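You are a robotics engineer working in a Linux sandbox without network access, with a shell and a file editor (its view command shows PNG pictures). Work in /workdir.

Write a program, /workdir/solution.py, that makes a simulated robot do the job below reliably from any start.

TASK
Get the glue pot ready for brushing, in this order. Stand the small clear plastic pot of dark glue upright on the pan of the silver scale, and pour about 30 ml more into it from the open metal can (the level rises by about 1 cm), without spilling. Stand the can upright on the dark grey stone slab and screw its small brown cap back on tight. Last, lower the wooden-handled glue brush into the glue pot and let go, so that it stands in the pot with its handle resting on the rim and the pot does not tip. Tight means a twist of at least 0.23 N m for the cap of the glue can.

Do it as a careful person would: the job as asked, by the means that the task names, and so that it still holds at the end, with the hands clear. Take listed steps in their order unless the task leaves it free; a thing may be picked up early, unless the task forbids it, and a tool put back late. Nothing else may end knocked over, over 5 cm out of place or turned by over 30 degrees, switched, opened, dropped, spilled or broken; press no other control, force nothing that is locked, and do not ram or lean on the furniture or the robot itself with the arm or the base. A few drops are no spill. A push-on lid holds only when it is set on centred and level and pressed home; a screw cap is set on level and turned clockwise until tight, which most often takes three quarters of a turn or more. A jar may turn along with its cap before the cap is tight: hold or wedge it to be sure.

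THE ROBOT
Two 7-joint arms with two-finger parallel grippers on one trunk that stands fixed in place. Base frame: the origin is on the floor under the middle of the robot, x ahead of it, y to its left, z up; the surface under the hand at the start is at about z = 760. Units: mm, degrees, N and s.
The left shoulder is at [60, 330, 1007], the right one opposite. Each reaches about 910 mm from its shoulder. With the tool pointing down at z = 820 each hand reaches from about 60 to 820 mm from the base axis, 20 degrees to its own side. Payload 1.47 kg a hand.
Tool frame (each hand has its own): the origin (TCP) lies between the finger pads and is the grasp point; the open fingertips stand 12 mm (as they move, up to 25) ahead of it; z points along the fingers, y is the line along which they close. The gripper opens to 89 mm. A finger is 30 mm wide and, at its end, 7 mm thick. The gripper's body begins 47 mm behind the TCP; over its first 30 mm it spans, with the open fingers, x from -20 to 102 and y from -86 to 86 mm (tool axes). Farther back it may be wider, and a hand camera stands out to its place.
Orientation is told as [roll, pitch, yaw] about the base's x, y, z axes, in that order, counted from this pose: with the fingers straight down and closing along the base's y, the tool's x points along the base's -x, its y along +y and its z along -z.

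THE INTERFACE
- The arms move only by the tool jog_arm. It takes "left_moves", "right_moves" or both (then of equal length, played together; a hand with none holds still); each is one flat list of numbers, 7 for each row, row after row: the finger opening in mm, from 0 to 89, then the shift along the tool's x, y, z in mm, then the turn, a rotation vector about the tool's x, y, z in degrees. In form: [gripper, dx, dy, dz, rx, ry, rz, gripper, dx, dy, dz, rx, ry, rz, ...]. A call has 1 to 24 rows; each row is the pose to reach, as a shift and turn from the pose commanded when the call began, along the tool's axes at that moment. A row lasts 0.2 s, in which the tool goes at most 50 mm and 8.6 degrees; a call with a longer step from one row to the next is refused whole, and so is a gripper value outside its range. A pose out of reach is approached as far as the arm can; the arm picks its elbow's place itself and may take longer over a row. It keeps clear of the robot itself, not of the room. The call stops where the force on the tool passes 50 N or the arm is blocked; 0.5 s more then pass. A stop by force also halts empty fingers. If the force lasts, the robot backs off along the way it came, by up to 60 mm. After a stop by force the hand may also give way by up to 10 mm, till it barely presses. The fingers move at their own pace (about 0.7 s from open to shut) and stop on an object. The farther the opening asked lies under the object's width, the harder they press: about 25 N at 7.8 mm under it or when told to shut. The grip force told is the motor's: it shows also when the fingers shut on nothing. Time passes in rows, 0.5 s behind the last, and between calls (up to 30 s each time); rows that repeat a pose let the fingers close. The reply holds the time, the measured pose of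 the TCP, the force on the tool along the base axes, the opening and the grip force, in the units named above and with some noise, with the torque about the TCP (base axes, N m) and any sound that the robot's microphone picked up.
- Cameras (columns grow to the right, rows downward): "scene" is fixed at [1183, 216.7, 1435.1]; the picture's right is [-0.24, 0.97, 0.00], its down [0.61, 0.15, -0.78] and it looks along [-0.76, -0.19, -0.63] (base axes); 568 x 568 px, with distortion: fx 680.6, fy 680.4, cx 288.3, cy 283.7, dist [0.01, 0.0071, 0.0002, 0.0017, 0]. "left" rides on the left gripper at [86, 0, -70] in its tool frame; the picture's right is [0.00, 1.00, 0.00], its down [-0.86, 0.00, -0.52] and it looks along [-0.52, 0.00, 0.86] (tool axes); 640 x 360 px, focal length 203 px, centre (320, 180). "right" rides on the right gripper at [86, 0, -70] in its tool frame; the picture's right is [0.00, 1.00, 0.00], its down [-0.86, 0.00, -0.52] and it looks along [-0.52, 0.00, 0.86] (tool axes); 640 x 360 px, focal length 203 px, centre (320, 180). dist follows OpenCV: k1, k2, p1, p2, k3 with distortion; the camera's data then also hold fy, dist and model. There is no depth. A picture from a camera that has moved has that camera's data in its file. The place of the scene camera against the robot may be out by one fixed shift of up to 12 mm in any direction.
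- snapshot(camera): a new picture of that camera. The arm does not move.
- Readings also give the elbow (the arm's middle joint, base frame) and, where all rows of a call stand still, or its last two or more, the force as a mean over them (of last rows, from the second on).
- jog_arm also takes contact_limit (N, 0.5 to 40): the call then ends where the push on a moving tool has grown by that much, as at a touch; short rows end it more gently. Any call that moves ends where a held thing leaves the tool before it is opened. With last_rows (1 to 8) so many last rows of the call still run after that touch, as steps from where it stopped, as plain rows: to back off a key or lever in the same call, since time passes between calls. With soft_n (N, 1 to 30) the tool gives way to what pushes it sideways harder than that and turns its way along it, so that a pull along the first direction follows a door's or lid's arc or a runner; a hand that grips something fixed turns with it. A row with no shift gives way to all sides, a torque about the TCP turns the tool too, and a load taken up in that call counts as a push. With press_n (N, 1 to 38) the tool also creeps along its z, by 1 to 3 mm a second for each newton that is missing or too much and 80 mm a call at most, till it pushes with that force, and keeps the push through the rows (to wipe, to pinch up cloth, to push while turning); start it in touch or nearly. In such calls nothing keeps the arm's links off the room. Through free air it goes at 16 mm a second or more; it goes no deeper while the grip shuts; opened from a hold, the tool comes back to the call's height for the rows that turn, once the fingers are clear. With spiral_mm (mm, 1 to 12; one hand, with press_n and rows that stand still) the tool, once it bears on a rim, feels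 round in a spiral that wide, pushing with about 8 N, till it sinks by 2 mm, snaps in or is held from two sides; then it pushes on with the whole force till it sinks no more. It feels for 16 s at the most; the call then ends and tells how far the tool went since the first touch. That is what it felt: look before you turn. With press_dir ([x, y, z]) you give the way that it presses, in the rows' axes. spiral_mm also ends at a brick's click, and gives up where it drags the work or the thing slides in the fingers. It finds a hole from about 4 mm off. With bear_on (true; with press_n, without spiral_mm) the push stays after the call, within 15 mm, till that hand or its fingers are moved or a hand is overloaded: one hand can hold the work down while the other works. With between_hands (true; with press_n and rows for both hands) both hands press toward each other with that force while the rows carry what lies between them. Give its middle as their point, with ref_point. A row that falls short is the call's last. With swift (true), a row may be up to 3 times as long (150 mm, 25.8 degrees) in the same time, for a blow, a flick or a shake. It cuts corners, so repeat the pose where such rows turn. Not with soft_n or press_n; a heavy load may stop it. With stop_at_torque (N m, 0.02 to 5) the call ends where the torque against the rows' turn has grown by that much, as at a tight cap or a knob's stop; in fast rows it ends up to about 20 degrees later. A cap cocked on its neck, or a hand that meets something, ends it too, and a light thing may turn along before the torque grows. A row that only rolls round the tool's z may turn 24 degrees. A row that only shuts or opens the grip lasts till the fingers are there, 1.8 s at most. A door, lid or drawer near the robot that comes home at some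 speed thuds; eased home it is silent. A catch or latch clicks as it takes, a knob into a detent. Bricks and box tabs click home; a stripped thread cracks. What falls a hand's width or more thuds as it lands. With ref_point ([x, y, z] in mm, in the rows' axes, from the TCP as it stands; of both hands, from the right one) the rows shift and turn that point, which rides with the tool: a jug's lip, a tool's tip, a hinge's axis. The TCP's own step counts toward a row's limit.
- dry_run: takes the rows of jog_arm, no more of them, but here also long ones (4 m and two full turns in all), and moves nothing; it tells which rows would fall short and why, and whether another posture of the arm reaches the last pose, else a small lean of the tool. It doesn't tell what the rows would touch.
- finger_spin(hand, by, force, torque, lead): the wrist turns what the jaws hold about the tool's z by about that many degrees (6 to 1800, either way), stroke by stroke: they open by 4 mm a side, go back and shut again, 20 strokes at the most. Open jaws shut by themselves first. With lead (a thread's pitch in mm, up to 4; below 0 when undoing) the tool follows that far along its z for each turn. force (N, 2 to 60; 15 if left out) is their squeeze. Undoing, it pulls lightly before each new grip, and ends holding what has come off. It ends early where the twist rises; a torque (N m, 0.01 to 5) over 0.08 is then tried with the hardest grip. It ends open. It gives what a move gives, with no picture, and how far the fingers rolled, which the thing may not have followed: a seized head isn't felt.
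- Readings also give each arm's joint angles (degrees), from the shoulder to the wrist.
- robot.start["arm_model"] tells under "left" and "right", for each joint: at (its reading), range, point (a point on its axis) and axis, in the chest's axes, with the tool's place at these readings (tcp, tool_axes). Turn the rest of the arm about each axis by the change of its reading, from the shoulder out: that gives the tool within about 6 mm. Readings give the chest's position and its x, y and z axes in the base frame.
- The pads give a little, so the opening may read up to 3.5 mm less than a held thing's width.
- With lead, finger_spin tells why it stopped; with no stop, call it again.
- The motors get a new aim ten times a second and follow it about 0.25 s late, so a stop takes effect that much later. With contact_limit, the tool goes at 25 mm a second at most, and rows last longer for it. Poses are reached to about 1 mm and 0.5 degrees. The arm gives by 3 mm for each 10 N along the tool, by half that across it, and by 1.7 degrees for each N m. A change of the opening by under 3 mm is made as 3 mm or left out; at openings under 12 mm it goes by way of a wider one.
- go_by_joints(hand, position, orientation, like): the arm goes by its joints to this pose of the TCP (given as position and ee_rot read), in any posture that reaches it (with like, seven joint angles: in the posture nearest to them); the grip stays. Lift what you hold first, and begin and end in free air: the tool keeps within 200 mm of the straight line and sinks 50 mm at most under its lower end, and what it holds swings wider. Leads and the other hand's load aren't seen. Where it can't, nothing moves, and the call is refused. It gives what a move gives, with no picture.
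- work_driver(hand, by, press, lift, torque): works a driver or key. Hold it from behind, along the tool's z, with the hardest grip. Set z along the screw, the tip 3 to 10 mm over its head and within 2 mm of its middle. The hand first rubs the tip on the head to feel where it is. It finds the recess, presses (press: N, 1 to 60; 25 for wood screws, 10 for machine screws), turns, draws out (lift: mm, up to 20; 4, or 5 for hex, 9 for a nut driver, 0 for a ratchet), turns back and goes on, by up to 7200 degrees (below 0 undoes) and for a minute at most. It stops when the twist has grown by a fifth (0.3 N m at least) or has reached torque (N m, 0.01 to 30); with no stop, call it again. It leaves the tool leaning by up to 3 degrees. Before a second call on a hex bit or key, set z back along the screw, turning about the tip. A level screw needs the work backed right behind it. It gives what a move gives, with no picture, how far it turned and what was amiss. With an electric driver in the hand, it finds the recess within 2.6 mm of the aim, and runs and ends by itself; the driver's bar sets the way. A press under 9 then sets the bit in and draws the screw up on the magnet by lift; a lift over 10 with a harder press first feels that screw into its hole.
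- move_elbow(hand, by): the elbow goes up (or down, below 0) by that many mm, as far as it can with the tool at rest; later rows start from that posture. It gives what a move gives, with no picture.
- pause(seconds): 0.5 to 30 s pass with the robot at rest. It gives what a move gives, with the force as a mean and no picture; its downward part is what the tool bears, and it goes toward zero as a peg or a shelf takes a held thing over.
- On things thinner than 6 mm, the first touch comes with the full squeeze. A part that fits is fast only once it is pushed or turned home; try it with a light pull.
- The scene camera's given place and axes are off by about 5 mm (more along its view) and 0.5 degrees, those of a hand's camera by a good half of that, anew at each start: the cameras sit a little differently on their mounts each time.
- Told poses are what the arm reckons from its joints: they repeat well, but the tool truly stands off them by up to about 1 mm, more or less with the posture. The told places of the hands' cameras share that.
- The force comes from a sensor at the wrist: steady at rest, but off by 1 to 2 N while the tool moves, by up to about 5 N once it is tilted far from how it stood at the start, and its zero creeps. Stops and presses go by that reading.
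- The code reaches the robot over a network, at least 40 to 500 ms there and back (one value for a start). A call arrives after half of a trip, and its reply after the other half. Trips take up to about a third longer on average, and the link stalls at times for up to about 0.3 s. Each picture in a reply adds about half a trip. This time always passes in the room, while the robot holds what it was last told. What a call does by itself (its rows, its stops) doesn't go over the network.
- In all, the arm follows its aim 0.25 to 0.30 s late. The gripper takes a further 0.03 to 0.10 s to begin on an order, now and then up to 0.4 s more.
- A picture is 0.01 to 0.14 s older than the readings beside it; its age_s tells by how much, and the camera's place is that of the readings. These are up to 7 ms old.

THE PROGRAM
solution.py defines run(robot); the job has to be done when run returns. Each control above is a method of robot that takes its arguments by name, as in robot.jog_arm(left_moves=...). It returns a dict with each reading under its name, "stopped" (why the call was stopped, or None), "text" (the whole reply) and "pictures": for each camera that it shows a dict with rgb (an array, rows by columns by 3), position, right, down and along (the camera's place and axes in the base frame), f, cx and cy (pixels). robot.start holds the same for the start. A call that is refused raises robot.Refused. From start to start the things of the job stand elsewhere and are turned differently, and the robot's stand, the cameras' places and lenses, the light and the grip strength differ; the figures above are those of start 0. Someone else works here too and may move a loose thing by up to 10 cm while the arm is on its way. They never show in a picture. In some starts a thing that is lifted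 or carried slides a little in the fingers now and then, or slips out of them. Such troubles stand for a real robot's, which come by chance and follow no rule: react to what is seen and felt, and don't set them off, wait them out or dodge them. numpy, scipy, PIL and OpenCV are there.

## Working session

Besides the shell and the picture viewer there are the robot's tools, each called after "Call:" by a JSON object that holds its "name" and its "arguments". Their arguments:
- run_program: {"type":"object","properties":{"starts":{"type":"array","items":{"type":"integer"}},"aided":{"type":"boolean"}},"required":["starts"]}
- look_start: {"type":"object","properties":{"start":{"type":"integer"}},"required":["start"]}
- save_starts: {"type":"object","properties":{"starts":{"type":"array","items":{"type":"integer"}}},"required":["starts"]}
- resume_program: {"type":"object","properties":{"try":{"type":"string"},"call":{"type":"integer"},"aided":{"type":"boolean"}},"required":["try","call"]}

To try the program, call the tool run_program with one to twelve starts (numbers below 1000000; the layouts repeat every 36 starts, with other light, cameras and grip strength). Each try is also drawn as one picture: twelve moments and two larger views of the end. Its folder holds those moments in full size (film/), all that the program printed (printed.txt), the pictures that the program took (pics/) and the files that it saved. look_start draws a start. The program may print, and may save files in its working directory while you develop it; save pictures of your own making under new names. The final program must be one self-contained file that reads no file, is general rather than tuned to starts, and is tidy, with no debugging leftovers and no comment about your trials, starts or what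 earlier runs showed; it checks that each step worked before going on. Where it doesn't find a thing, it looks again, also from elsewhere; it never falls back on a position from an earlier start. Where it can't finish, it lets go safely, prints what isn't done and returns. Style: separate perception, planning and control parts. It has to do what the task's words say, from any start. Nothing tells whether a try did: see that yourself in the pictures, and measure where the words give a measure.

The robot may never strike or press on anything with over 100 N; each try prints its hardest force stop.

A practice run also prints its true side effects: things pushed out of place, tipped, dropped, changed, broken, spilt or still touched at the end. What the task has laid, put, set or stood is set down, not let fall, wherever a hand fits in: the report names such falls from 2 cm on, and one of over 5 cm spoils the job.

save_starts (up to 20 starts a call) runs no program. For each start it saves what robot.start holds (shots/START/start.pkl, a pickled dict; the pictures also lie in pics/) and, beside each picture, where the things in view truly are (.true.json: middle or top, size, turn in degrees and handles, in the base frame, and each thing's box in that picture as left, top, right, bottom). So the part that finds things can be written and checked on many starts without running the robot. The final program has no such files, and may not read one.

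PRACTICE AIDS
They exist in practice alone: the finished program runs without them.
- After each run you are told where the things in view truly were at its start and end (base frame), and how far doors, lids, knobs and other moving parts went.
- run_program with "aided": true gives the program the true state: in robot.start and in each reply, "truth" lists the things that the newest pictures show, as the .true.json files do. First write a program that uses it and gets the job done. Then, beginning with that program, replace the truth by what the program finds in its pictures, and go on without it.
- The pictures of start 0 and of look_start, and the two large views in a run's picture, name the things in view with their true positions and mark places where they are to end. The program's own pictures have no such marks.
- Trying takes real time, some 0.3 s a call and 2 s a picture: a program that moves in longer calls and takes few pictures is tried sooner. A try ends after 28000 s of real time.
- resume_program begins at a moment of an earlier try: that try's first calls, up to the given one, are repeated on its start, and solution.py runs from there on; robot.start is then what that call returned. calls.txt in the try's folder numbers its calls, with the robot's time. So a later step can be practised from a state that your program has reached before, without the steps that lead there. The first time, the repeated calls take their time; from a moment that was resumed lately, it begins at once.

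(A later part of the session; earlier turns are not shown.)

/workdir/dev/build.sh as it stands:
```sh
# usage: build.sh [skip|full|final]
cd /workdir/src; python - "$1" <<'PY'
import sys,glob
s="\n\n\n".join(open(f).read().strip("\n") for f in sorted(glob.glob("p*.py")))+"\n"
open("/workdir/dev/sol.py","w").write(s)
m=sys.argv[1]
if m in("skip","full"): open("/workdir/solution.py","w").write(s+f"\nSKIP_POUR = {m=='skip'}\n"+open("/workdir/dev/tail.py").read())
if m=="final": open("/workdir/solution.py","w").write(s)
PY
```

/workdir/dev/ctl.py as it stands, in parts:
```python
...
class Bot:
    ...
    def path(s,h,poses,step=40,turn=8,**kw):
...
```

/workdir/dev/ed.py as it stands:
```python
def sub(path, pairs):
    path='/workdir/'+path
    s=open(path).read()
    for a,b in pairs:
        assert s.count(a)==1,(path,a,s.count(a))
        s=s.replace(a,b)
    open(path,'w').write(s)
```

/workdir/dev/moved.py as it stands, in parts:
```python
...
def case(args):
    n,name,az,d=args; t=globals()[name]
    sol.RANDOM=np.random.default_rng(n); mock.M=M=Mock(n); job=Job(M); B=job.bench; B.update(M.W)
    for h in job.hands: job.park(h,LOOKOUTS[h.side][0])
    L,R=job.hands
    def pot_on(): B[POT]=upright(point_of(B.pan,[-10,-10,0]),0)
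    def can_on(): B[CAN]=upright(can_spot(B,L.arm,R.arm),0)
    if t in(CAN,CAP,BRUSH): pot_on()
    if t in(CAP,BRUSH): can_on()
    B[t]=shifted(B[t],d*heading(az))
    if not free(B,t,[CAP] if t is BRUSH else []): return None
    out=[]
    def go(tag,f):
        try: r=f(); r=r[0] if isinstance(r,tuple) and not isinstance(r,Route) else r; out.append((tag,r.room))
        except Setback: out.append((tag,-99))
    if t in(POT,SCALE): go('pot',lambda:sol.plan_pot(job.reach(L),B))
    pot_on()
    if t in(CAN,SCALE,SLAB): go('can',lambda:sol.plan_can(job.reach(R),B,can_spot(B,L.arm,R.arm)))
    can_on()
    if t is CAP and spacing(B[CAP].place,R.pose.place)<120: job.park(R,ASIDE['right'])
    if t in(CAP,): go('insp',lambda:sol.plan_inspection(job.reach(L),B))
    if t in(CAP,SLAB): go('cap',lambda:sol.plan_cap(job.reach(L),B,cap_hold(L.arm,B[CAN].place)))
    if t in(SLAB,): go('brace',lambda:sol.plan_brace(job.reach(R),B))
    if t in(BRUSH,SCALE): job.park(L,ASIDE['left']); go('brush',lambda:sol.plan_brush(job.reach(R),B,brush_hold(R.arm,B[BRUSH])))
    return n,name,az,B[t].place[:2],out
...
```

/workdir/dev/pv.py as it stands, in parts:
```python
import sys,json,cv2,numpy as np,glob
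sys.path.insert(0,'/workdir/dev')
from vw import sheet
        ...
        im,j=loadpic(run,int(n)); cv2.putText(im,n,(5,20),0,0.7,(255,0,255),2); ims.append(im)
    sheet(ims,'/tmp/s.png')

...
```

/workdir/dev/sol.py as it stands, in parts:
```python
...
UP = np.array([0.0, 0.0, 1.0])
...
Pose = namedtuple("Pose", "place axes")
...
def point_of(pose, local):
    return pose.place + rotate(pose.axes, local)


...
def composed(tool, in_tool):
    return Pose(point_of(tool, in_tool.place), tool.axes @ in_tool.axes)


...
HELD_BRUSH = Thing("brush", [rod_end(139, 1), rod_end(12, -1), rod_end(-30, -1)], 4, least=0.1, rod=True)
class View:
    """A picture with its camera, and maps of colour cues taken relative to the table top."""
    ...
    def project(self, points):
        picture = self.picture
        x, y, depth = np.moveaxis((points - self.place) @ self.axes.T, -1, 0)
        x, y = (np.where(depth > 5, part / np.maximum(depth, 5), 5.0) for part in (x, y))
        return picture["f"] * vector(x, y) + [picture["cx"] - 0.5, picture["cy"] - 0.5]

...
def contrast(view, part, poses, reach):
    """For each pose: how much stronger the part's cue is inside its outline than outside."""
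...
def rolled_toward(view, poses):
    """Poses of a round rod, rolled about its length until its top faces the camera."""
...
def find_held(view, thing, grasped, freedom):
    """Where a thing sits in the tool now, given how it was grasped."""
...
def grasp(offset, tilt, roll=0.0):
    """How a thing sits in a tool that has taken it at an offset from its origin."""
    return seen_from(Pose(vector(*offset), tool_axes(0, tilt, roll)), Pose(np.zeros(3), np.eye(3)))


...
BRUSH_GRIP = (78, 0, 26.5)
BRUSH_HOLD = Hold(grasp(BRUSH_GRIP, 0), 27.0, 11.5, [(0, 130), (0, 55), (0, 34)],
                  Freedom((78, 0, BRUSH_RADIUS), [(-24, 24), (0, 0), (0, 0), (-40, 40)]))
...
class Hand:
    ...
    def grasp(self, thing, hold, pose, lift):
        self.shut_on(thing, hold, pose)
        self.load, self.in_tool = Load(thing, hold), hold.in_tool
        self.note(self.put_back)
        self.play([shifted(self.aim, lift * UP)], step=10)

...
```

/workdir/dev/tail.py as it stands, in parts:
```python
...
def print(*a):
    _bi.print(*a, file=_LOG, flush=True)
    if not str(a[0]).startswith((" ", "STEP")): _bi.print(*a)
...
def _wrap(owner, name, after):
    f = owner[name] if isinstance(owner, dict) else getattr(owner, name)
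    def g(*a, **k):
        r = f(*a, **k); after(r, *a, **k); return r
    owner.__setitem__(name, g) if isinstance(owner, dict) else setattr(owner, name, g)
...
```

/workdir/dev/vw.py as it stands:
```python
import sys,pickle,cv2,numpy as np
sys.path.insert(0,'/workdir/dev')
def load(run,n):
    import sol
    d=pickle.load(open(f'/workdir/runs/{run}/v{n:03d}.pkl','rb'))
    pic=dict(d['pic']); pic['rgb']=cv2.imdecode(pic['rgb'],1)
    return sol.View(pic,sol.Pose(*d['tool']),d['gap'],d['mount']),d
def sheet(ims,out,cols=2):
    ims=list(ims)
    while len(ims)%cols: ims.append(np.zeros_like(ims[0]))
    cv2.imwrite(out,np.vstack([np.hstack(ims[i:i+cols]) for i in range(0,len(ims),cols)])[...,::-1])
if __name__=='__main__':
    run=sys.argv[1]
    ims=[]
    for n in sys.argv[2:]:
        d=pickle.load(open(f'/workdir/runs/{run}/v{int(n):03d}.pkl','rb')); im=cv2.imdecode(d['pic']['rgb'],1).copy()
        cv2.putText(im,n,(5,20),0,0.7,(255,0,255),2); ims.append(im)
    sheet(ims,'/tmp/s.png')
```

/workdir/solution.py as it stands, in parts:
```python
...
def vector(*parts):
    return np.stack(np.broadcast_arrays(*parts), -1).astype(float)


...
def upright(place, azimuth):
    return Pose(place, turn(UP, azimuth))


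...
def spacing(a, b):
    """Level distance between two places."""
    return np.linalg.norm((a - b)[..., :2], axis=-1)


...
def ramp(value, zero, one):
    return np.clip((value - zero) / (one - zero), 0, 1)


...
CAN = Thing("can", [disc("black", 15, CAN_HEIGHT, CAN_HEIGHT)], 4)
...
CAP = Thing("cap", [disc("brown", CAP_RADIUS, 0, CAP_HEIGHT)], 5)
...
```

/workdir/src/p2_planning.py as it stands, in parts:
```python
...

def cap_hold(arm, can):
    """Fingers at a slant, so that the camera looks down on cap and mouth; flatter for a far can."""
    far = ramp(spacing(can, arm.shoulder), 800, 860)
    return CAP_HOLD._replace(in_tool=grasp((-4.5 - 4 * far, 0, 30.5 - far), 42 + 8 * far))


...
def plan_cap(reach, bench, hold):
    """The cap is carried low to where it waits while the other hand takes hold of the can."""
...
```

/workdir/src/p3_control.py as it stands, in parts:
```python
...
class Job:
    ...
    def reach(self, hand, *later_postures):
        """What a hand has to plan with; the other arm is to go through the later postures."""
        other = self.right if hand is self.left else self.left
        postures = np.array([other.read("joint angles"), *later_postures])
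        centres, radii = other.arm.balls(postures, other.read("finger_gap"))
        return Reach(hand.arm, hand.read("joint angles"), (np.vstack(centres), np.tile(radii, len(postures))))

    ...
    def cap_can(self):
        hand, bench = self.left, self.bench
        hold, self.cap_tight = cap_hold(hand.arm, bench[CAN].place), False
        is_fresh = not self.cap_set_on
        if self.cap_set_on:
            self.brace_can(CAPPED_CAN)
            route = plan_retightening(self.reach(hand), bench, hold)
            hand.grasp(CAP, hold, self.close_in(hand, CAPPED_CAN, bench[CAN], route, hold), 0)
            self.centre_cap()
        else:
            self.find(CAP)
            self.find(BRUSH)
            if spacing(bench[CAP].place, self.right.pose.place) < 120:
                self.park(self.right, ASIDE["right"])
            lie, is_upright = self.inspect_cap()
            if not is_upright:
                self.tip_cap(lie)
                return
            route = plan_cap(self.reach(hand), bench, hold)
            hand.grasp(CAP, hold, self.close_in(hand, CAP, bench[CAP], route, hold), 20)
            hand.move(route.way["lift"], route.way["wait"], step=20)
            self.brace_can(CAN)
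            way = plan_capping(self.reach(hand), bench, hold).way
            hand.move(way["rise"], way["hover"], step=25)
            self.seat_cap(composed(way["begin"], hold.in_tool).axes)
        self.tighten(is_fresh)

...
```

```bash
cd /workdir; python - <<'E'
import sys; sys.path.insert(0,'dev')
from ed import sub
sub('src/p2_planning.py',[('''def cap_hold(arm, can):
    """Fingers at a slant, so that the camera looks down on cap and mouth; flatter for a far can."""
    far = ramp(spacing(can, arm.shoulder), 800, 860)
''','''def cap_hold(arm, *places):
    """Fingers at a slant, so that the camera looks down on cap and mouth; flatter for far places."""
    far = ramp(spacing(np.array(places), arm.shoulder).max(), 800, 860)
''')])
sub('src/p3_control.py',[('''        hold, self.cap_tight = cap_hold(hand.arm, bench[CAN].place), False
        is_fresh = not self.cap_set_on
        if self.cap_set_on:
''','''        is_fresh, self.cap_tight = not self.cap_set_on, False
        if self.cap_set_on:
            hold = cap_hold(hand.arm, bench[CAN].place)
'''),
('''            route = plan_cap(self.reach(hand), bench, hold)
''','''            hold = cap_hold(hand.arm, bench[CAN].place, bench[CAP].place)
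            route = plan_cap(self.reach(hand), bench, hold)
''')])
sub('dev/moved.py',[("cap_hold(L.arm,B[CAN].place)","cap_hold(L.arm,B[CAN].place,B[CAP].place)")])
E
sh dev/build.sh final; diff solution.py dev/final_036.py; grep -n "go_by\|jog" runs/036_start158/calls.txt | sed -n 118,150p | tr '\n' ';'; sed -n 205,232p runs/036_start158/calls.txt | tr '\n' ';'; cat dev/tail.py
```

```text
541,544c541
< ASIDE = {  # where a hand leaves its own side of the bench to the other one
<     "left": Pose(vector(380, 420, 1140), tool_axes(0, 8, 180)),
<     "right": Pose(vector(330, -620, 1160), tool_axes(-45, 8, 180)),
< }
---
> ASIDE = Pose(vector(380, 420, 1140), tool_axes(0, 8, 180))  # leaves the pot to the right hand
850,852c847,849
< def cap_hold(arm, *places):
<     """Fingers at a slant, so that the camera looks down on cap and mouth; flatter for far places."""
<     far = ramp(spacing(np.array(places), arm.shoulder).max(), 800, 860)
---
> def cap_hold(arm, can):
>     """Fingers at a slant, so that the camera looks down on cap and mouth; flatter for a far can."""
>     far = ramp(spacing(can, arm.shoulder), 800, 860)
959,967c956
< def brush_hold(arm, brush):
<     """Fingers straight down; for a far brush they slant away from the arm, along the handle."""
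<     away = point_of(brush, BRUSH_GRIP) - arm.shoulder
<     far = ramp(spacing(away, 0), 650, 730) * heading(azimuth_of(away)) @ brush.axes[:, 0]
<     return BRUSH_HOLD._replace(in_tool=grasp(BRUSH_GRIP + 3.5 * abs(far) * UP, 20 * far),
<                                stand_offs=[(abs(far) * up / 3, up) for _, up in BRUSH_HOLD.stand_offs])
< 
< 
< def plan_brush(reach, bench, hold):
---
> def plan_brush(reach, bench):
970c959
<     way = taking_way(arm, off_walls(brush, bench.obstacles(BRUSH)), hold)
---
>     way = taking_way(arm, off_walls(brush, bench.obstacles(BRUSH)), BRUSH_HOLD)
975,978c964,966
<             "pass": Pose(passing, turn(UP, spread(-10, 20)) @ inverse(hold.in_tool.axes)),
<             "nearby": carrying(nearby, hold.in_tool)}
<     way |= dipping_way(arm, pot, hold.in_tool)
<     return best_route(reach, way, bench.obstacles(BRUSH), 0.3 * height, hold.opening)
---
>             "pass": Pose(passing, tool_axes(spread(-10, 20), 0)), "nearby": carrying(nearby, BRUSH_HOLD.in_tool)}
>     way |= dipping_way(arm, pot, BRUSH_HOLD.in_tool)
>     return best_route(reach, way, bench.obstacles(BRUSH), 0.3 * height, BRUSH_HOLD.opening)
1497c1485,1486
<         is_fresh, self.cap_tight = not self.cap_set_on, False
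---
>         hold, self.cap_tight = cap_hold(hand.arm, bench[CAN].place), False
>         is_fresh = not self.cap_set_on
1499d1487
<             hold = cap_hold(hand.arm, bench[CAN].place)
1507,1508d1494
<             if spacing(bench[CAP].place, self.right.pose.place) < 120:
<                 self.park(self.right, ASIDE["right"])
1513d1498
<             hold = cap_hold(hand.arm, bench[CAN].place, bench[CAP].place)
1632,1635c1617,1620
<         self.park(self.left, ASIDE["left"])
<         hold = brush_hold(hand.arm, bench[BRUSH])
<         route = plan_brush(self.reach(hand), bench, hold)
<         hand.grasp(HELD_BRUSH, hold, self.close_in(hand, NEAR_BRUSH, bench[BRUSH], route, hold), 25)
---
>         self.park(self.left, ASIDE)
>         route = plan_brush(self.reach(hand), bench)
>         take = self.close_in(hand, NEAR_BRUSH, bench[BRUSH], route, BRUSH_HOLD)
>         hand.grasp(HELD_BRUSH, BRUSH_HOLD, take, 25)
178:178 328.1 s jog_arm;179:179 329.6 s jog_arm;180:180 336.3 s go_by_joints;183:183 340.2 s go_by_joints;184:184 342.6 s go_by_joints;187:187 345.9 s go_by_joints;188:188 348.3 s go_by_joints;189:189 351.7 s go_by_joints;191:191 356.6 s go_by_joints;194:194 361.9 s go_by_joints;196:196 366.8 s go_by_joints;199:199 373.0 s go_by_joints;201:201 377.9 s go_by_joints;204:204 383.2 s go_by_joints;206:206 389.0 s go_by_joints;209:209 394.4 s go_by_joints;211:211 399.3 s go_by_joints;214:214 404.8 s go_by_joints;216:216 409.8 s go_by_joints;219:219 416.0 s go_by_joints;221:221 421.1 s go_by_joints;224:224 426.5 s go_by_joints;226:226 432.1 s go_by_joints;229:229 438.3 s go_by_joints;231:231 443.9 s go_by_joints;234:234 449.9 s go_by_joints;236:236 454.7 s go_by_joints;239:239 461.1 s go_by_joints;241:241 466.2 s go_by_joints;244:244 471.6 s go_by_joints;246:246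 477.4 s go_by_joints;249:249 482.8 s go_by_joints;251:251 487.7 s go_by_joints;205 385.9 s snapshot;206 389.0 s go_by_joints;207 389.3 s snapshot;208 389.9 s snapshot;209 394.4 s go_by_joints;210 397.0 s snapshot;211 399.3 s go_by_joints;212 399.8 s snapshot;213 400.3 s snapshot;214 404.8 s go_by_joints;215 407.3 s snapshot;216 409.8 s go_by_joints;217 410.2 s snapshot;218 410.8 s snapshot;219 416.0 s go_by_joints;220 418.6 s snapshot;221 421.1 s go_by_joints;222 421.5 s snapshot;223 422.1 s snapshot;224 426.5 s go_by_joints;225 429.0 s snapshot;226 432.1 s go_by_joints;227 432.4 s snapshot;228 433.0 s snapshot;229 438.3 s go_by_joints;230 440.9 s snapshot;231 443.9 s go_by_joints;232 444.3 s snapshot;

# ---------------- development tail (not part of the final program) ----------------
import pickle as _pk, time as _tm, traceback as _tb
np.set_printoptions(precision=1, suppress=True, linewidth=220)
import builtins as _bi
_LOG = open("log.txt", "w")
def print(*a):
    _bi.print(*a, file=_LOG, flush=True)
    if not str(a[0]).startswith((" ", "STEP")): _bi.print(*a)
_T, _N, _t0 = {}, [0], _tm.time()
_NAMES = {"glue pot": "glue pot", "can": "refill can of glue", "capped can": "refill can of glue", "cap": "cap of the glue can",
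          "brush": "glue brush", "brush handle": "glue brush", "slab": "granite slab_top", "scale": "glue scale pan_top"}
_MID = {"glue pot": (0, 0, 31), "can": (0, 0, 83), "capped can": (0, 0, 83), "cap": (0, 0, 7.5), "brush": (54, 0, 5.5), "brush handle": (54, 0, 5.5), "slab": (0, 0, 30), "scale": (18, 0, 18)}
def _note(o):
    t = o.get("truth") or []
    for x in (t if isinstance(t, list) else t.get("things", [])):
        _T[x["name"] + ("_top" if "top" in x else "")] = x
def _err(thing, pose):
    t = _T.get(_NAMES.get(thing.name))
    mid = point_of(pose, _MID.get(thing.name, (0, 0, 0)))
    return f"{thing.name} at {mid}" + ("" if t is None else f" err {mid - np.array(t.get('centre', t.get('top')))} true tilt {t.get('tilt')} yaw {t.get('yaw')}")
def _wrap(owner, name, after):
    f = owner[name] if isinstance(owner, dict) else getattr(owner, name)
    def g(*a, **k):
        r = f(*a, **k); after(r, *a, **k); return r
    owner.__setitem__(name, g) if isinstance(owner, dict) else setattr(owner, name, g)
class _Spy:
    def __init__(s, robot): s.r, s.start, s.Refused, s.n = robot, robot.start, robot.Refused, 0; _note(robot.start)
    def __getattr__(s, name):
        def call(**k):
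            o = getattr(s.r, name)(**k); s.n += 1; _note(o); s.last = o
            if name != "snapshot":
                h = k.get("hand") or ("right" if "right_moves" in k else "left")
                opt = {a: b for a, b in k.items() if a in ("contact_limit", "press_n", "stop_at_torque")}
                snd = [l for l in o["text"].splitlines() if "sound" in l or "microph" in l]
                print(f"  {s.n:3d} t{o['t']:.0f} {name[:3]} {h[0]} {np.array(o[h + '_position'])} q{np.round(o[h + '_joint angles']).astype(int)} F{np.array(o[h + '_contact_force'])} Tz {o['left_ft_torque'][2]},{o['right_ft_torque'][2]} gap {o[h + '_finger_gap']}/{o[h + '_gripper_force']} {opt or ''} {(o['stopped'] or '')[:110]} {snd or ''}")
            return o
        return call
def _looked(v, hand):
    _N[0] = hand.robot.n
    pic = dict(v.picture); pic["rgb"] = cv2.imencode(".png", v.picture["rgb"])[1]
    _pk.dump(dict(pic=pic, tool=tuple(v.tool), gap=v.gap, mount=hand.mount, truth=dict(_T), side=hand.side), open(f"v{_N[0]:03d}.pkl", "wb"))
_wrap(Hand, "look", _looked)
_G = globals()
_wrap(_G, "shows_hollow", lambda r, *a: print("   HOLLOW", r))
_wrap(_G, "find_standing", lambda r, views, thing, places: thing is BUTTON or print(f"   v{_N[0]} n{len(views)} L{r.pose.place[2]:.0f} p{len(places)} {'side ' * (thing is CAP_ON_SIDE)}{_err(thing, r.pose)} az {azimuth_of(r.pose.axes[:, 0]):.0f} score {r.score:.2f}"))
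_wrap(_G, "find_held", lambda r, view, thing, g, fr: print(f"   v{_N[0]} HELD {_err(thing, composed(view.tool, r.pose))} moved {rotate(inverse(g.axes), g.place) - rotate(inverse(r.pose.axes), r.pose.place)} pivot {turn_between(g.axes, r.pose.axes)} score {r.score:.2f}"))
_wrap(_G, "find_leaning", lambda r, views, *a: print(f"   v{_N[0]} LEAN {_err(HANDLE, r.pose)} score {r.score:.2f}"))
_wrap(_G, "best_route", lambda r, *a, **k: print(f"   route {list(r.way)[-1]} room {r.room:.0f} q{np.round(list(r.postures.values())[0]).astype(int)}"))
_wrap(_G, "read_grams", lambda r, *a: print(f"   v{_N[0]} DISPLAY {r} real {_tm.time() - _t0:.0f}"))
_wrap(Job, "take_can", lambda r, *a: print("   WEIGHT", r[0], "az", r[2].azimuth, "brink", Dosing(r[0]).brink))
_wrap(Job, "next_step", lambda r, *a: print("STEP", r and r.__name__, f"real {_tm.time() - _t0:.0f}"))
_wrap(Dosing, "note", lambda r, s, *a: print("   POUR", a, "brink", s.brink))
if SKIP_POUR:
    def _dose(self, tipped, dosing):
        self.right.note_pose(); self.right.play([carrying(tipped(75), self.right.in_tool)], step=15, spin=3); self.right.check_load(35); self.weigh_pot(); self.poured = DOSE
    Job.dose = _dose
_run = run
def run(robot):
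    if robot.start["t"] > 100:
        print("RESUMED; keys", [k for k in robot.start if "_" not in k or "arm" in k])
        _wrap(Job, "__init__", lambda r, s, *a: setattr(s, "poured", DOSE))
    try: _run(_Spy(robot))
    except Exception: print(_tb.format_exc()); raise
    print(f"real {_tm.time() - _t0:.0f}")
```

```bash
cd /workdir; sh dev/build.sh full; cat >> solution.py <<'E'
def _preset(r, s, *a):
    s.cap_set_on = s.cap_tight = True; s.bench[CAN] = upright(vector(780, 22, 790), 0)
_wrap(Job, "__init__", _preset)
E
```

```text
(no output)
```

Call:
{"name": "resume_program", "arguments": {"try": "036_start158", "call": 188, "aided": true}}

```text
start 158: the program ran to its end; ended at 427 s after 41 calls; force stops 0; side effects: none; picture: runs/037_start158/film.png
truly, at the start (base frame, mm): glue pot middle [531.0, 227.0, 791.0], turned 146.0 degrees; glue scale pan top [718.0, 270.0, 778.0], turned -90.0 degrees; refill can of glue middle [587.0, 33.0, 843.0], turned -89.0 degrees; granite slab top [827.0, 11.0, 789.0], turned 89.0 degrees; glue brush middle [645.0, -180.0, 765.0], turned 90.0 degrees; glue pot top [531.0, 227.0, 764.0], turned 146.0 degrees; cap of the glue can middle [530.0, -180.0, 767.0], turned 90.0 degrees; lid of the glue pot middle [490.0, 330.0, 766.0], turned 90.0 degrees; glue scale tare button middle [614.0, 215.0, 779.0], slid to -0.0 (shut 0.0, open 2.0)
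truly, at the end (base frame, mm): glue pot middle [711.0, 256.0, 809.0], turned 147.0 degrees; glue scale pan top [718.0, 270.0, 778.0], turned -90.0 degrees; refill can of glue middle [780.0, 22.0, 873.0], turned -91.0 degrees; granite slab top [827.0, 11.0, 789.0], turned 89.0 degrees; glue brush middle [734.0, 240.0, 849.0], turned 91.0 degrees; glue pot top [711.0, 256.0, 782.0], turned 147.0 degrees; nozzle cap of the new glue bottle middle [470.0, -550.0, 898.0], turned 90.0 degrees; new glue bottle middle [470.0, -550.0, 819.0], turned 90.0 degrees; crepe rubber block middle [490.0, -430.0, 769.0], turned 90.0 degrees; lid of the glue pot middle [490.0, 330.0, 766.0], turned 90.0 degrees; glue scale tare button middle [614.0, 215.0, 779.0], slid to -0.0 (shut 0.0, open 2.0); cap of the glue can middle [780.0, 22.0, 951.0], turned -150.0 degrees; glue scale middle [700.0, 270.0, 769.0], turned -90.0 degrees
truly, parts that move: glue scale tare button slides from 0 (shut) to 2 (open) mm: -0 at the start, -0 to -0 on the way, -0 at the end
RESUMED; keys ['stopped', 'text', 't', 'chest position', 'chest axes', 'truth', 'pictures', 'arm_model']
Done: the pot has had 30 ml of glue.
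real 880
```

```bash
cd /workdir; sh dev/build.sh final; cut -c1-175 runs/037_start158/log.txt | sed -n 6,60p
```

```text
    5 t354 go_ l [ 600.6  139.5 1150.1] q[ -50   56  115   95  -69   86 -143] F[-0.3  0.2  0.5] Tz -0.01,-0.02 gap 88.6/0.2   
   route enter room 49 q[-70 -10  76  99  24  59 150]
    6 t357 go_ r [ 609.4 -179.7 1150.2] q[-68  -9  75  99  22  59 151] F[-0.1  0.2 -0.5] Tz 0.0,-0.04 gap 88.9/0.0   
   v8 n4 L778 p17584 glue pot at [712.9 257.6 809. ] err [2.9 0.6 0. ] true tilt 0 yaw 147.0 az 0 score 0.77
   route enter room 49 q[ -70   50  127   98  -48  107 -131]
    9 t360 go_ l [ 480.6  250.8 1160.9] q[ -70   51  127   98  -49  107 -131] F[-0.2  0.3  0.1] Tz 0.0,-0.04 gap 88.6/0.0   
   route enter room 49 q[-56 -37  30 116  21  94 126]
   10 t363 go_ r [ 389.5 -370.1 1139.8] q[-56 -37  30 116  22  94 126] F[ 0.3  0.3 -0.6] Tz -0.01,-0.02 gap 88.9/0.0   
   v8 n2 L790 p2025 capped can at [778.8  23.4 873. ] err [-1.2  1.4  0. ] true tilt 0 yaw -91.0 az 0 score 0.37
   v8 n4 L790 p2025 capped can at [778.1  22.2 873. ] err [-1.9  0.2  0. ] true tilt 0 yaw -91.0 az 0 score 0.95
STEP stand_brush real 775
   v8 n2 L760 p39010 brush at [ 741.8 -194.   765.5] err [6.8 1.  0.5] true tilt 90 yaw 90.0 az 1 score 0.49
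   v8 n4 L760 p39010 brush at [ 740.4 -194.5  765.5] err [5.4 0.5 0.5] true tilt 90 yaw 90.0 az 1 score 0.58
   route enter room 49 q[ -93   74  144  114  -52  121 -139]
   11 t368 go_ l [ 379.8  419.9 1140.4] q[ -96   72  143  114  -50  118 -142] F[0.  0.5 0.2] Tz -0.02,-0.01 gap 88.6/0.2   
   route leave room 34 q[-25  38  59  72 -40  72  31]
   12 t373 go_ r [ 713.6 -197.5 1050.4] q[-26  39  61  72 -42  73  32] F[ 0.1  0.  -0.2] Tz -0.02,-0.03 gap 88.9/0.2   
   13 t374 jog r [ 713.7 -198.  1050.4] q[-26  39  61  72 -42  73  31] F[ 0.1  0.1 -0.4] Tz -0.02,-0.02 gap 26.6/0.1   
   v14 n1 L760 p625 brush at [ 734.7 -194.5  765.5] err [-0.3  0.5  0.5] true tilt 90 yaw 90.0 az 0 score 0.44
   15 t377 jog r [ 723.2 -194.7  918.8] q[-27  45  56  85 -49  57  38] F[ 0.2  0.1 -0.6] Tz -0.01,-0.03 gap 26.6/0.1   
   v16 n1 L760 p625 brush at [ 733.9 -194.   765.5] err [-1.1  1.   0.5] true tilt 90 yaw 90.0 az 1 score 0.51
   17 t380 jog r [ 743.2 -193.5  844. ] q[-22  53  49  82 -54  51  40] F[ 0.1  0.1 -0.1] Tz -0.01,-0.02 gap 26.6/0.1   
   v18 n1 L760 p625 brush at [ 733.8 -193.7  765.5] err [-1.2  1.3  0.5] true tilt 90 yaw 90.0 az 0 score 0.60
   19 t382 jog r [ 749.  -193.2  822.9] q[-21  56  49  80 -56  51  40] F[ 0.1  0.1 -0.2] Tz -0.01,-0.03 gap 26.6/0.1   
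   20 t385 jog r [ 758.3 -192.9  789.1] q[-19  60  46  77 -57  48  40] F[ 0.   0.  -0.1] Tz 0.0,-0.01 gap 26.6/0.0 {'contact_limit': 5}  
   21 t386 jog r [ 758.3 -193.1  788.9] q[-19  60  46  77 -57  48  40] F[-0.1  0.  -0.1] Tz 0.0,-0.01 gap 11.9/26.0   
   22 t388 jog r [ 757.6 -193.4  813.5] q[-19  58  47  77 -56  50  39] F[ 0.2  0.1 -0.7] Tz 0.0,-0.02 gap 11.9/25.8   
   23 t389 jog r [ 764.8 -193.9  834.7] q[-19  57  48  74 -54  53  37] F[ 0.3  0.1 -0.5] Tz 0.0,-0.03 gap 11.9/26.4   
   24 t393 jog r [574.4  21.8 831.7] q[ -2  42  49  99 -58  52  80] F[ 0.2  0.  -0.3] Tz -0.01,-0.02 gap 11.9/26.0   
   25 t397 jog r [ 653.   226.7 1007.1] q[  19   47   38   77 -134   33  116] F[-0.6  0.2 -0.5] Tz -0.01,-0.07 gap 11.9/25.4   
   v26 HELD brush at [665.1 233.2 973.2] err [ 2.1  1.2 -0.8] true tilt 152 yaw 118.0 moved [ 3.9  0.  -0.3] pivot [ -0.  -11.8   0. ] score 0.24
   v28 n2 L778 p1681 glue pot at [715.5 257.1 809. ] err [5.5 0.1 0. ] true tilt 0 yaw 147.0 az 0 score 0.51
   route leave room 44 q[  21   63   43   56 -124   40  130]
   29 t402 jog r [740.6 200.1 990.2] q[  21   62   43   57 -124   40  131] F[-0.4  0.5 -0.6] Tz -0.01,-0.11 gap 11.9/25.7   
   v30 HELD brush at [745.6 218.1 962.4] err [-1.4 -0.9  2.4] true tilt 135 yaw 95.0 moved [-0.6 -0.   0. ] pivot [-0.  -1.1  0. ] score 0.28
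   31 t404 jog r [739.2 202.7 949.4] q[  27   66   36   57 -137   51  147] F[-0.3  0.3 -0.4] Tz -0.01,-0.08 gap 11.9/26.3   
   32 t408 jog r [723.4 218.2 879.7] q[  31   73   34   54 -140   53  152] F[-0.7  0.8  1.1] Tz -0.01,-0.06 gap 11.9/25.5 {'contact_limit': 3}  
   33 t410 jog r [723.6 218.2 879.3] q[  31   73   34   54 -140   53  152] F[-0.2  0.1  0. ] Tz -0.01,-0.04 gap 40.0/0.1   
   34 t411 jog r [654.7 206.3 887.6] q[  27   60   36   79 -140   65  159] F[-0.1 -0.1 -0.1] Tz -0.01,-0.02 gap 40.0/0.1   
   35 t413 jog r [ 654.6  205.9 1050.4] q[  23   46   43   79 -128   59  145] F[-0.3  0.3 -0.6] Tz -0.01,-0.08 gap 40.0/0.1   
   36 t415 jog r [ 654.6  206.1 1050.6] q[  23   46   43   79 -128   59  145] F[-0.1  0.3 -0.5] Tz -0.01,-0.07 gap 88.6/0.0   
   route enter room 40 q[ -65   84  150  108  -58  138 -143]
   37 t423 go_ r [ 389.8 -369.7 1139.9] q[ -91   67  140  112  -45  116 -160] F[ 0.2  0.2 -0.3] Tz 0.01,-0.02 gap 88.6/0.1   
   route enter room 49 q[ -73   48  126   98  -46  104 -133]
   39 t426 go_ l [ 480.   248.5 1160.5] q[ -72   48  126   98  -46  105 -132] F[-0.4  0.4  0.1] Tz -0.01,-0.02 gap 88.9/0.0   
   v41 n3 L760 p4424 scale at [717.9 269.3 778. ] err [-0.1 -0.7  0. ] true tilt None yaw -90.0 az 0 score 0.93
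   v41 n3 L760 p4424 slab at [819.5  10.3 790. ] err [-7.5 -0.7  1. ] true tilt None yaw 89.0 az -1 score 0.70
   v41 n3 L778 p17584 glue pot at [715.7 255.3 809. ] err [ 4.7 -0.7  0. ] true tilt 0 yaw 147.0 az 0 score 0.82
   v41 n3 L790 p2025 capped can at [780.7  23.4 873. ] err [0.7 1.4 0. ] true tilt 0 yaw -91.0 az 0 score 0.75
   v41 LEAN brush handle at [729.  238.  856.9] err [-5.  -2.   7.9] true tilt 139 yaw 91.0 score 0.60
STEP None real 880
Done: the pot has had 30 ml of glue.
real 880
```

View /workdir/runs/037_start158/film.png

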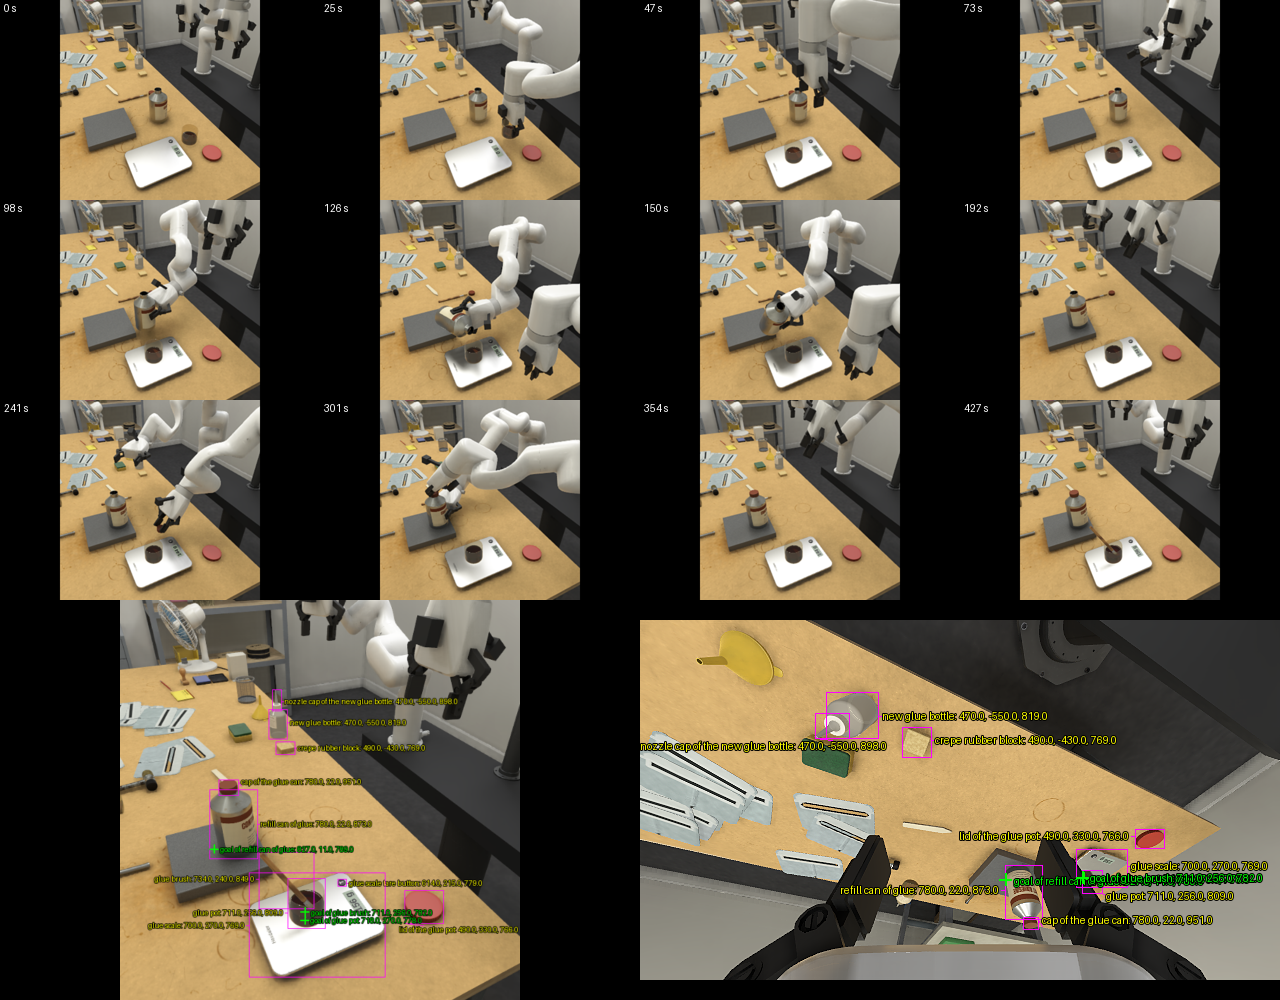

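```bash
cd /workdir; cat > /tmp/hb.py <<'E'
import sys,pickle; sys.path.insert(0,'/workdir/dev')
from pv import *; import sol; from sol import *
np.set_printoptions(precision=1,suppress=True,linewidth=200)
ims=[]
far=ramp(spacing(vector(764,-194,0),vector(60,-330,0)),650,730)*np.cos(np.radians(10)); g=grasp(BRUSH_GRIP+3.5*far*UP,20*far)
for n in (26,30):
    d=pickle.load(open(f'/workdir/runs/037_start158/v{n:03d}.pkl','rb')); pic=d['pic']; pic['rgb']=cv2.imdecode(pic['rgb'],1)
    v=View(pic,Pose(*d['tool']),d['gap'],d['mount']); im=pic['rgb'].copy(); s=find_held(v,HELD_BRUSH,g,BRUSH_HOLD.freedom)
    for P,c in ((g,(0,255,0)),(s.pose,(255,0,255))):
        for x in (-30,12,139): cv2.circle(im,tuple(np.int32(v.project(point_of(composed(v.tool,P),(x,0,5.5))))),2,c,-1)
        print(n,[np.round(contrast(v,p,rolled_toward(v,Pose(*(a[None] for a in composed(v.tool,P)))),6.4),2) for p in HELD_BRUSH.parts])
    ims+= [im, np.uint8(255*np.nan_to_num(v.cues['wood'],nan=.3))[...,None].repeat(3,2)]
sheet(ims,'/tmp/s.png')
E
python /tmp/hb.py
```

```text
26 [array([0.8]), array([0.2]), array([0.])]
26 [array([0.8]), array([0.]), array([0.8])]
30 [array([0.9]), array([0.6]), array([0.])]
30 [array([0.9]), array([0.8]), array([0.])]
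```

View /tmp/s.png

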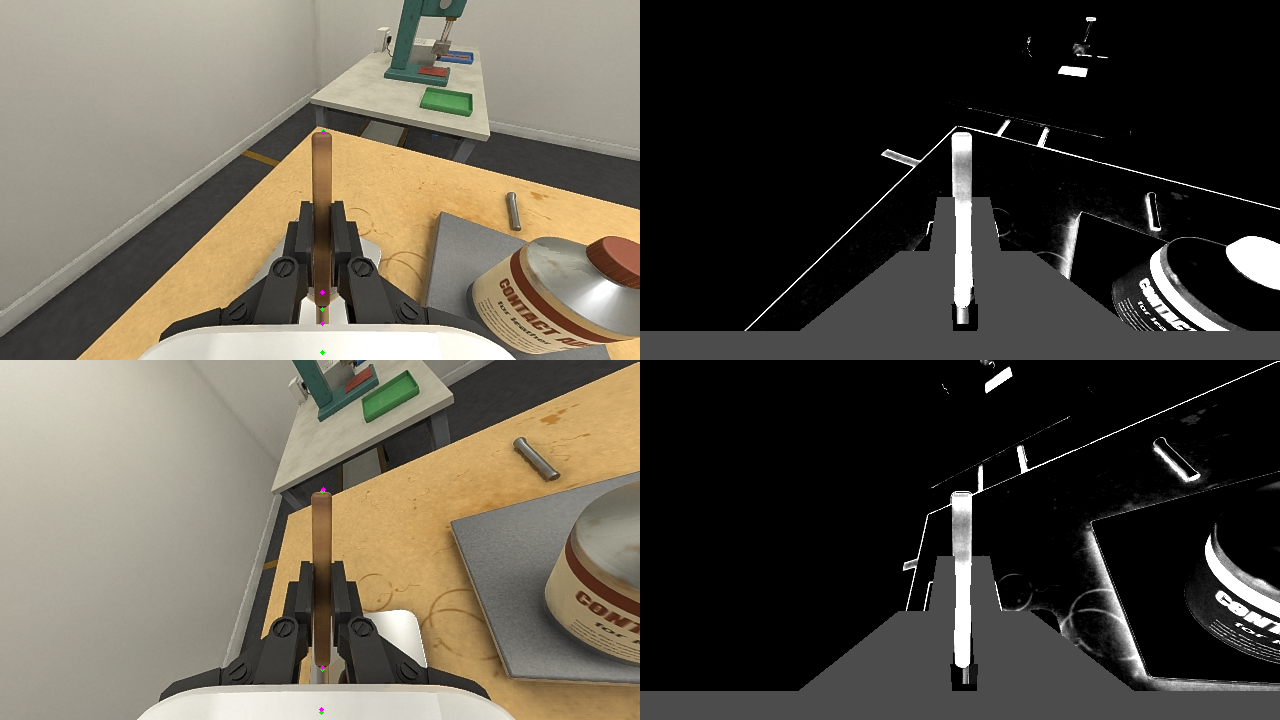

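```bash
cd /workdir; cat > dev/moved2.py <<'E'
import sys; sys.path.insert(0,'/workdir/dev')
from moved import *
rng=np.random.default_rng(int(sys.argv[1]))
cases=[(int(rng.integers(36)),name,int(rng.integers(360)),float(rng.uniform(55,100))) for name,k in eval(sys.argv[2]).items() for _ in range(k)]
with Pool(2) as P: R=[r for r in P.map(case,cases,1) if r]
for name in eval(sys.argv[2]):
    rs=[r for r in R if r[1]==name]
    print(name,len(rs),'cases;',sum(min(x for _,x in r[4])<-90 for r in rs),'without a plan')
    for n,_,az,p,out in rs:
        if min(x for _,x in out)<8: print('  ',n,az,p,' '.join(f'{k} {x:.0f}' for k,x in out))
E
time OMP_NUM_THREADS=1 python dev/moved2.py 1 "dict(BRUSH=110,CAP=70,POT=50,CAN=60)"
```

```text
BRUSH 100 cases; 0 without a plan
CAP 60 cases; 0 without a plan
POT 41 cases; 0 without a plan
   21 292 [658. 210.] pot 4
   28 313 [658. 210.] pot 4
   22 308 [608. 210.] pot -1
CAN 48 cases; 0 without a plan
real	7m15.826s
user	13m51.318s
sys	0m24.974s
```

```bash
cd /workdir; sh dev/build.sh final; cp solution.py dev/final_038.py; cp -r src src_v038; awk 'length>113' solution.py | wc -l; python -m pyflakes solution.py 2>/dev/null; tail -5 solution.py
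```

```text
0
            step()
        except Setback as setback:
            print(f"Setback: {setback}.")
        job.clear_hands()
    print("Not done:", "; ".join(job.to_do))
```

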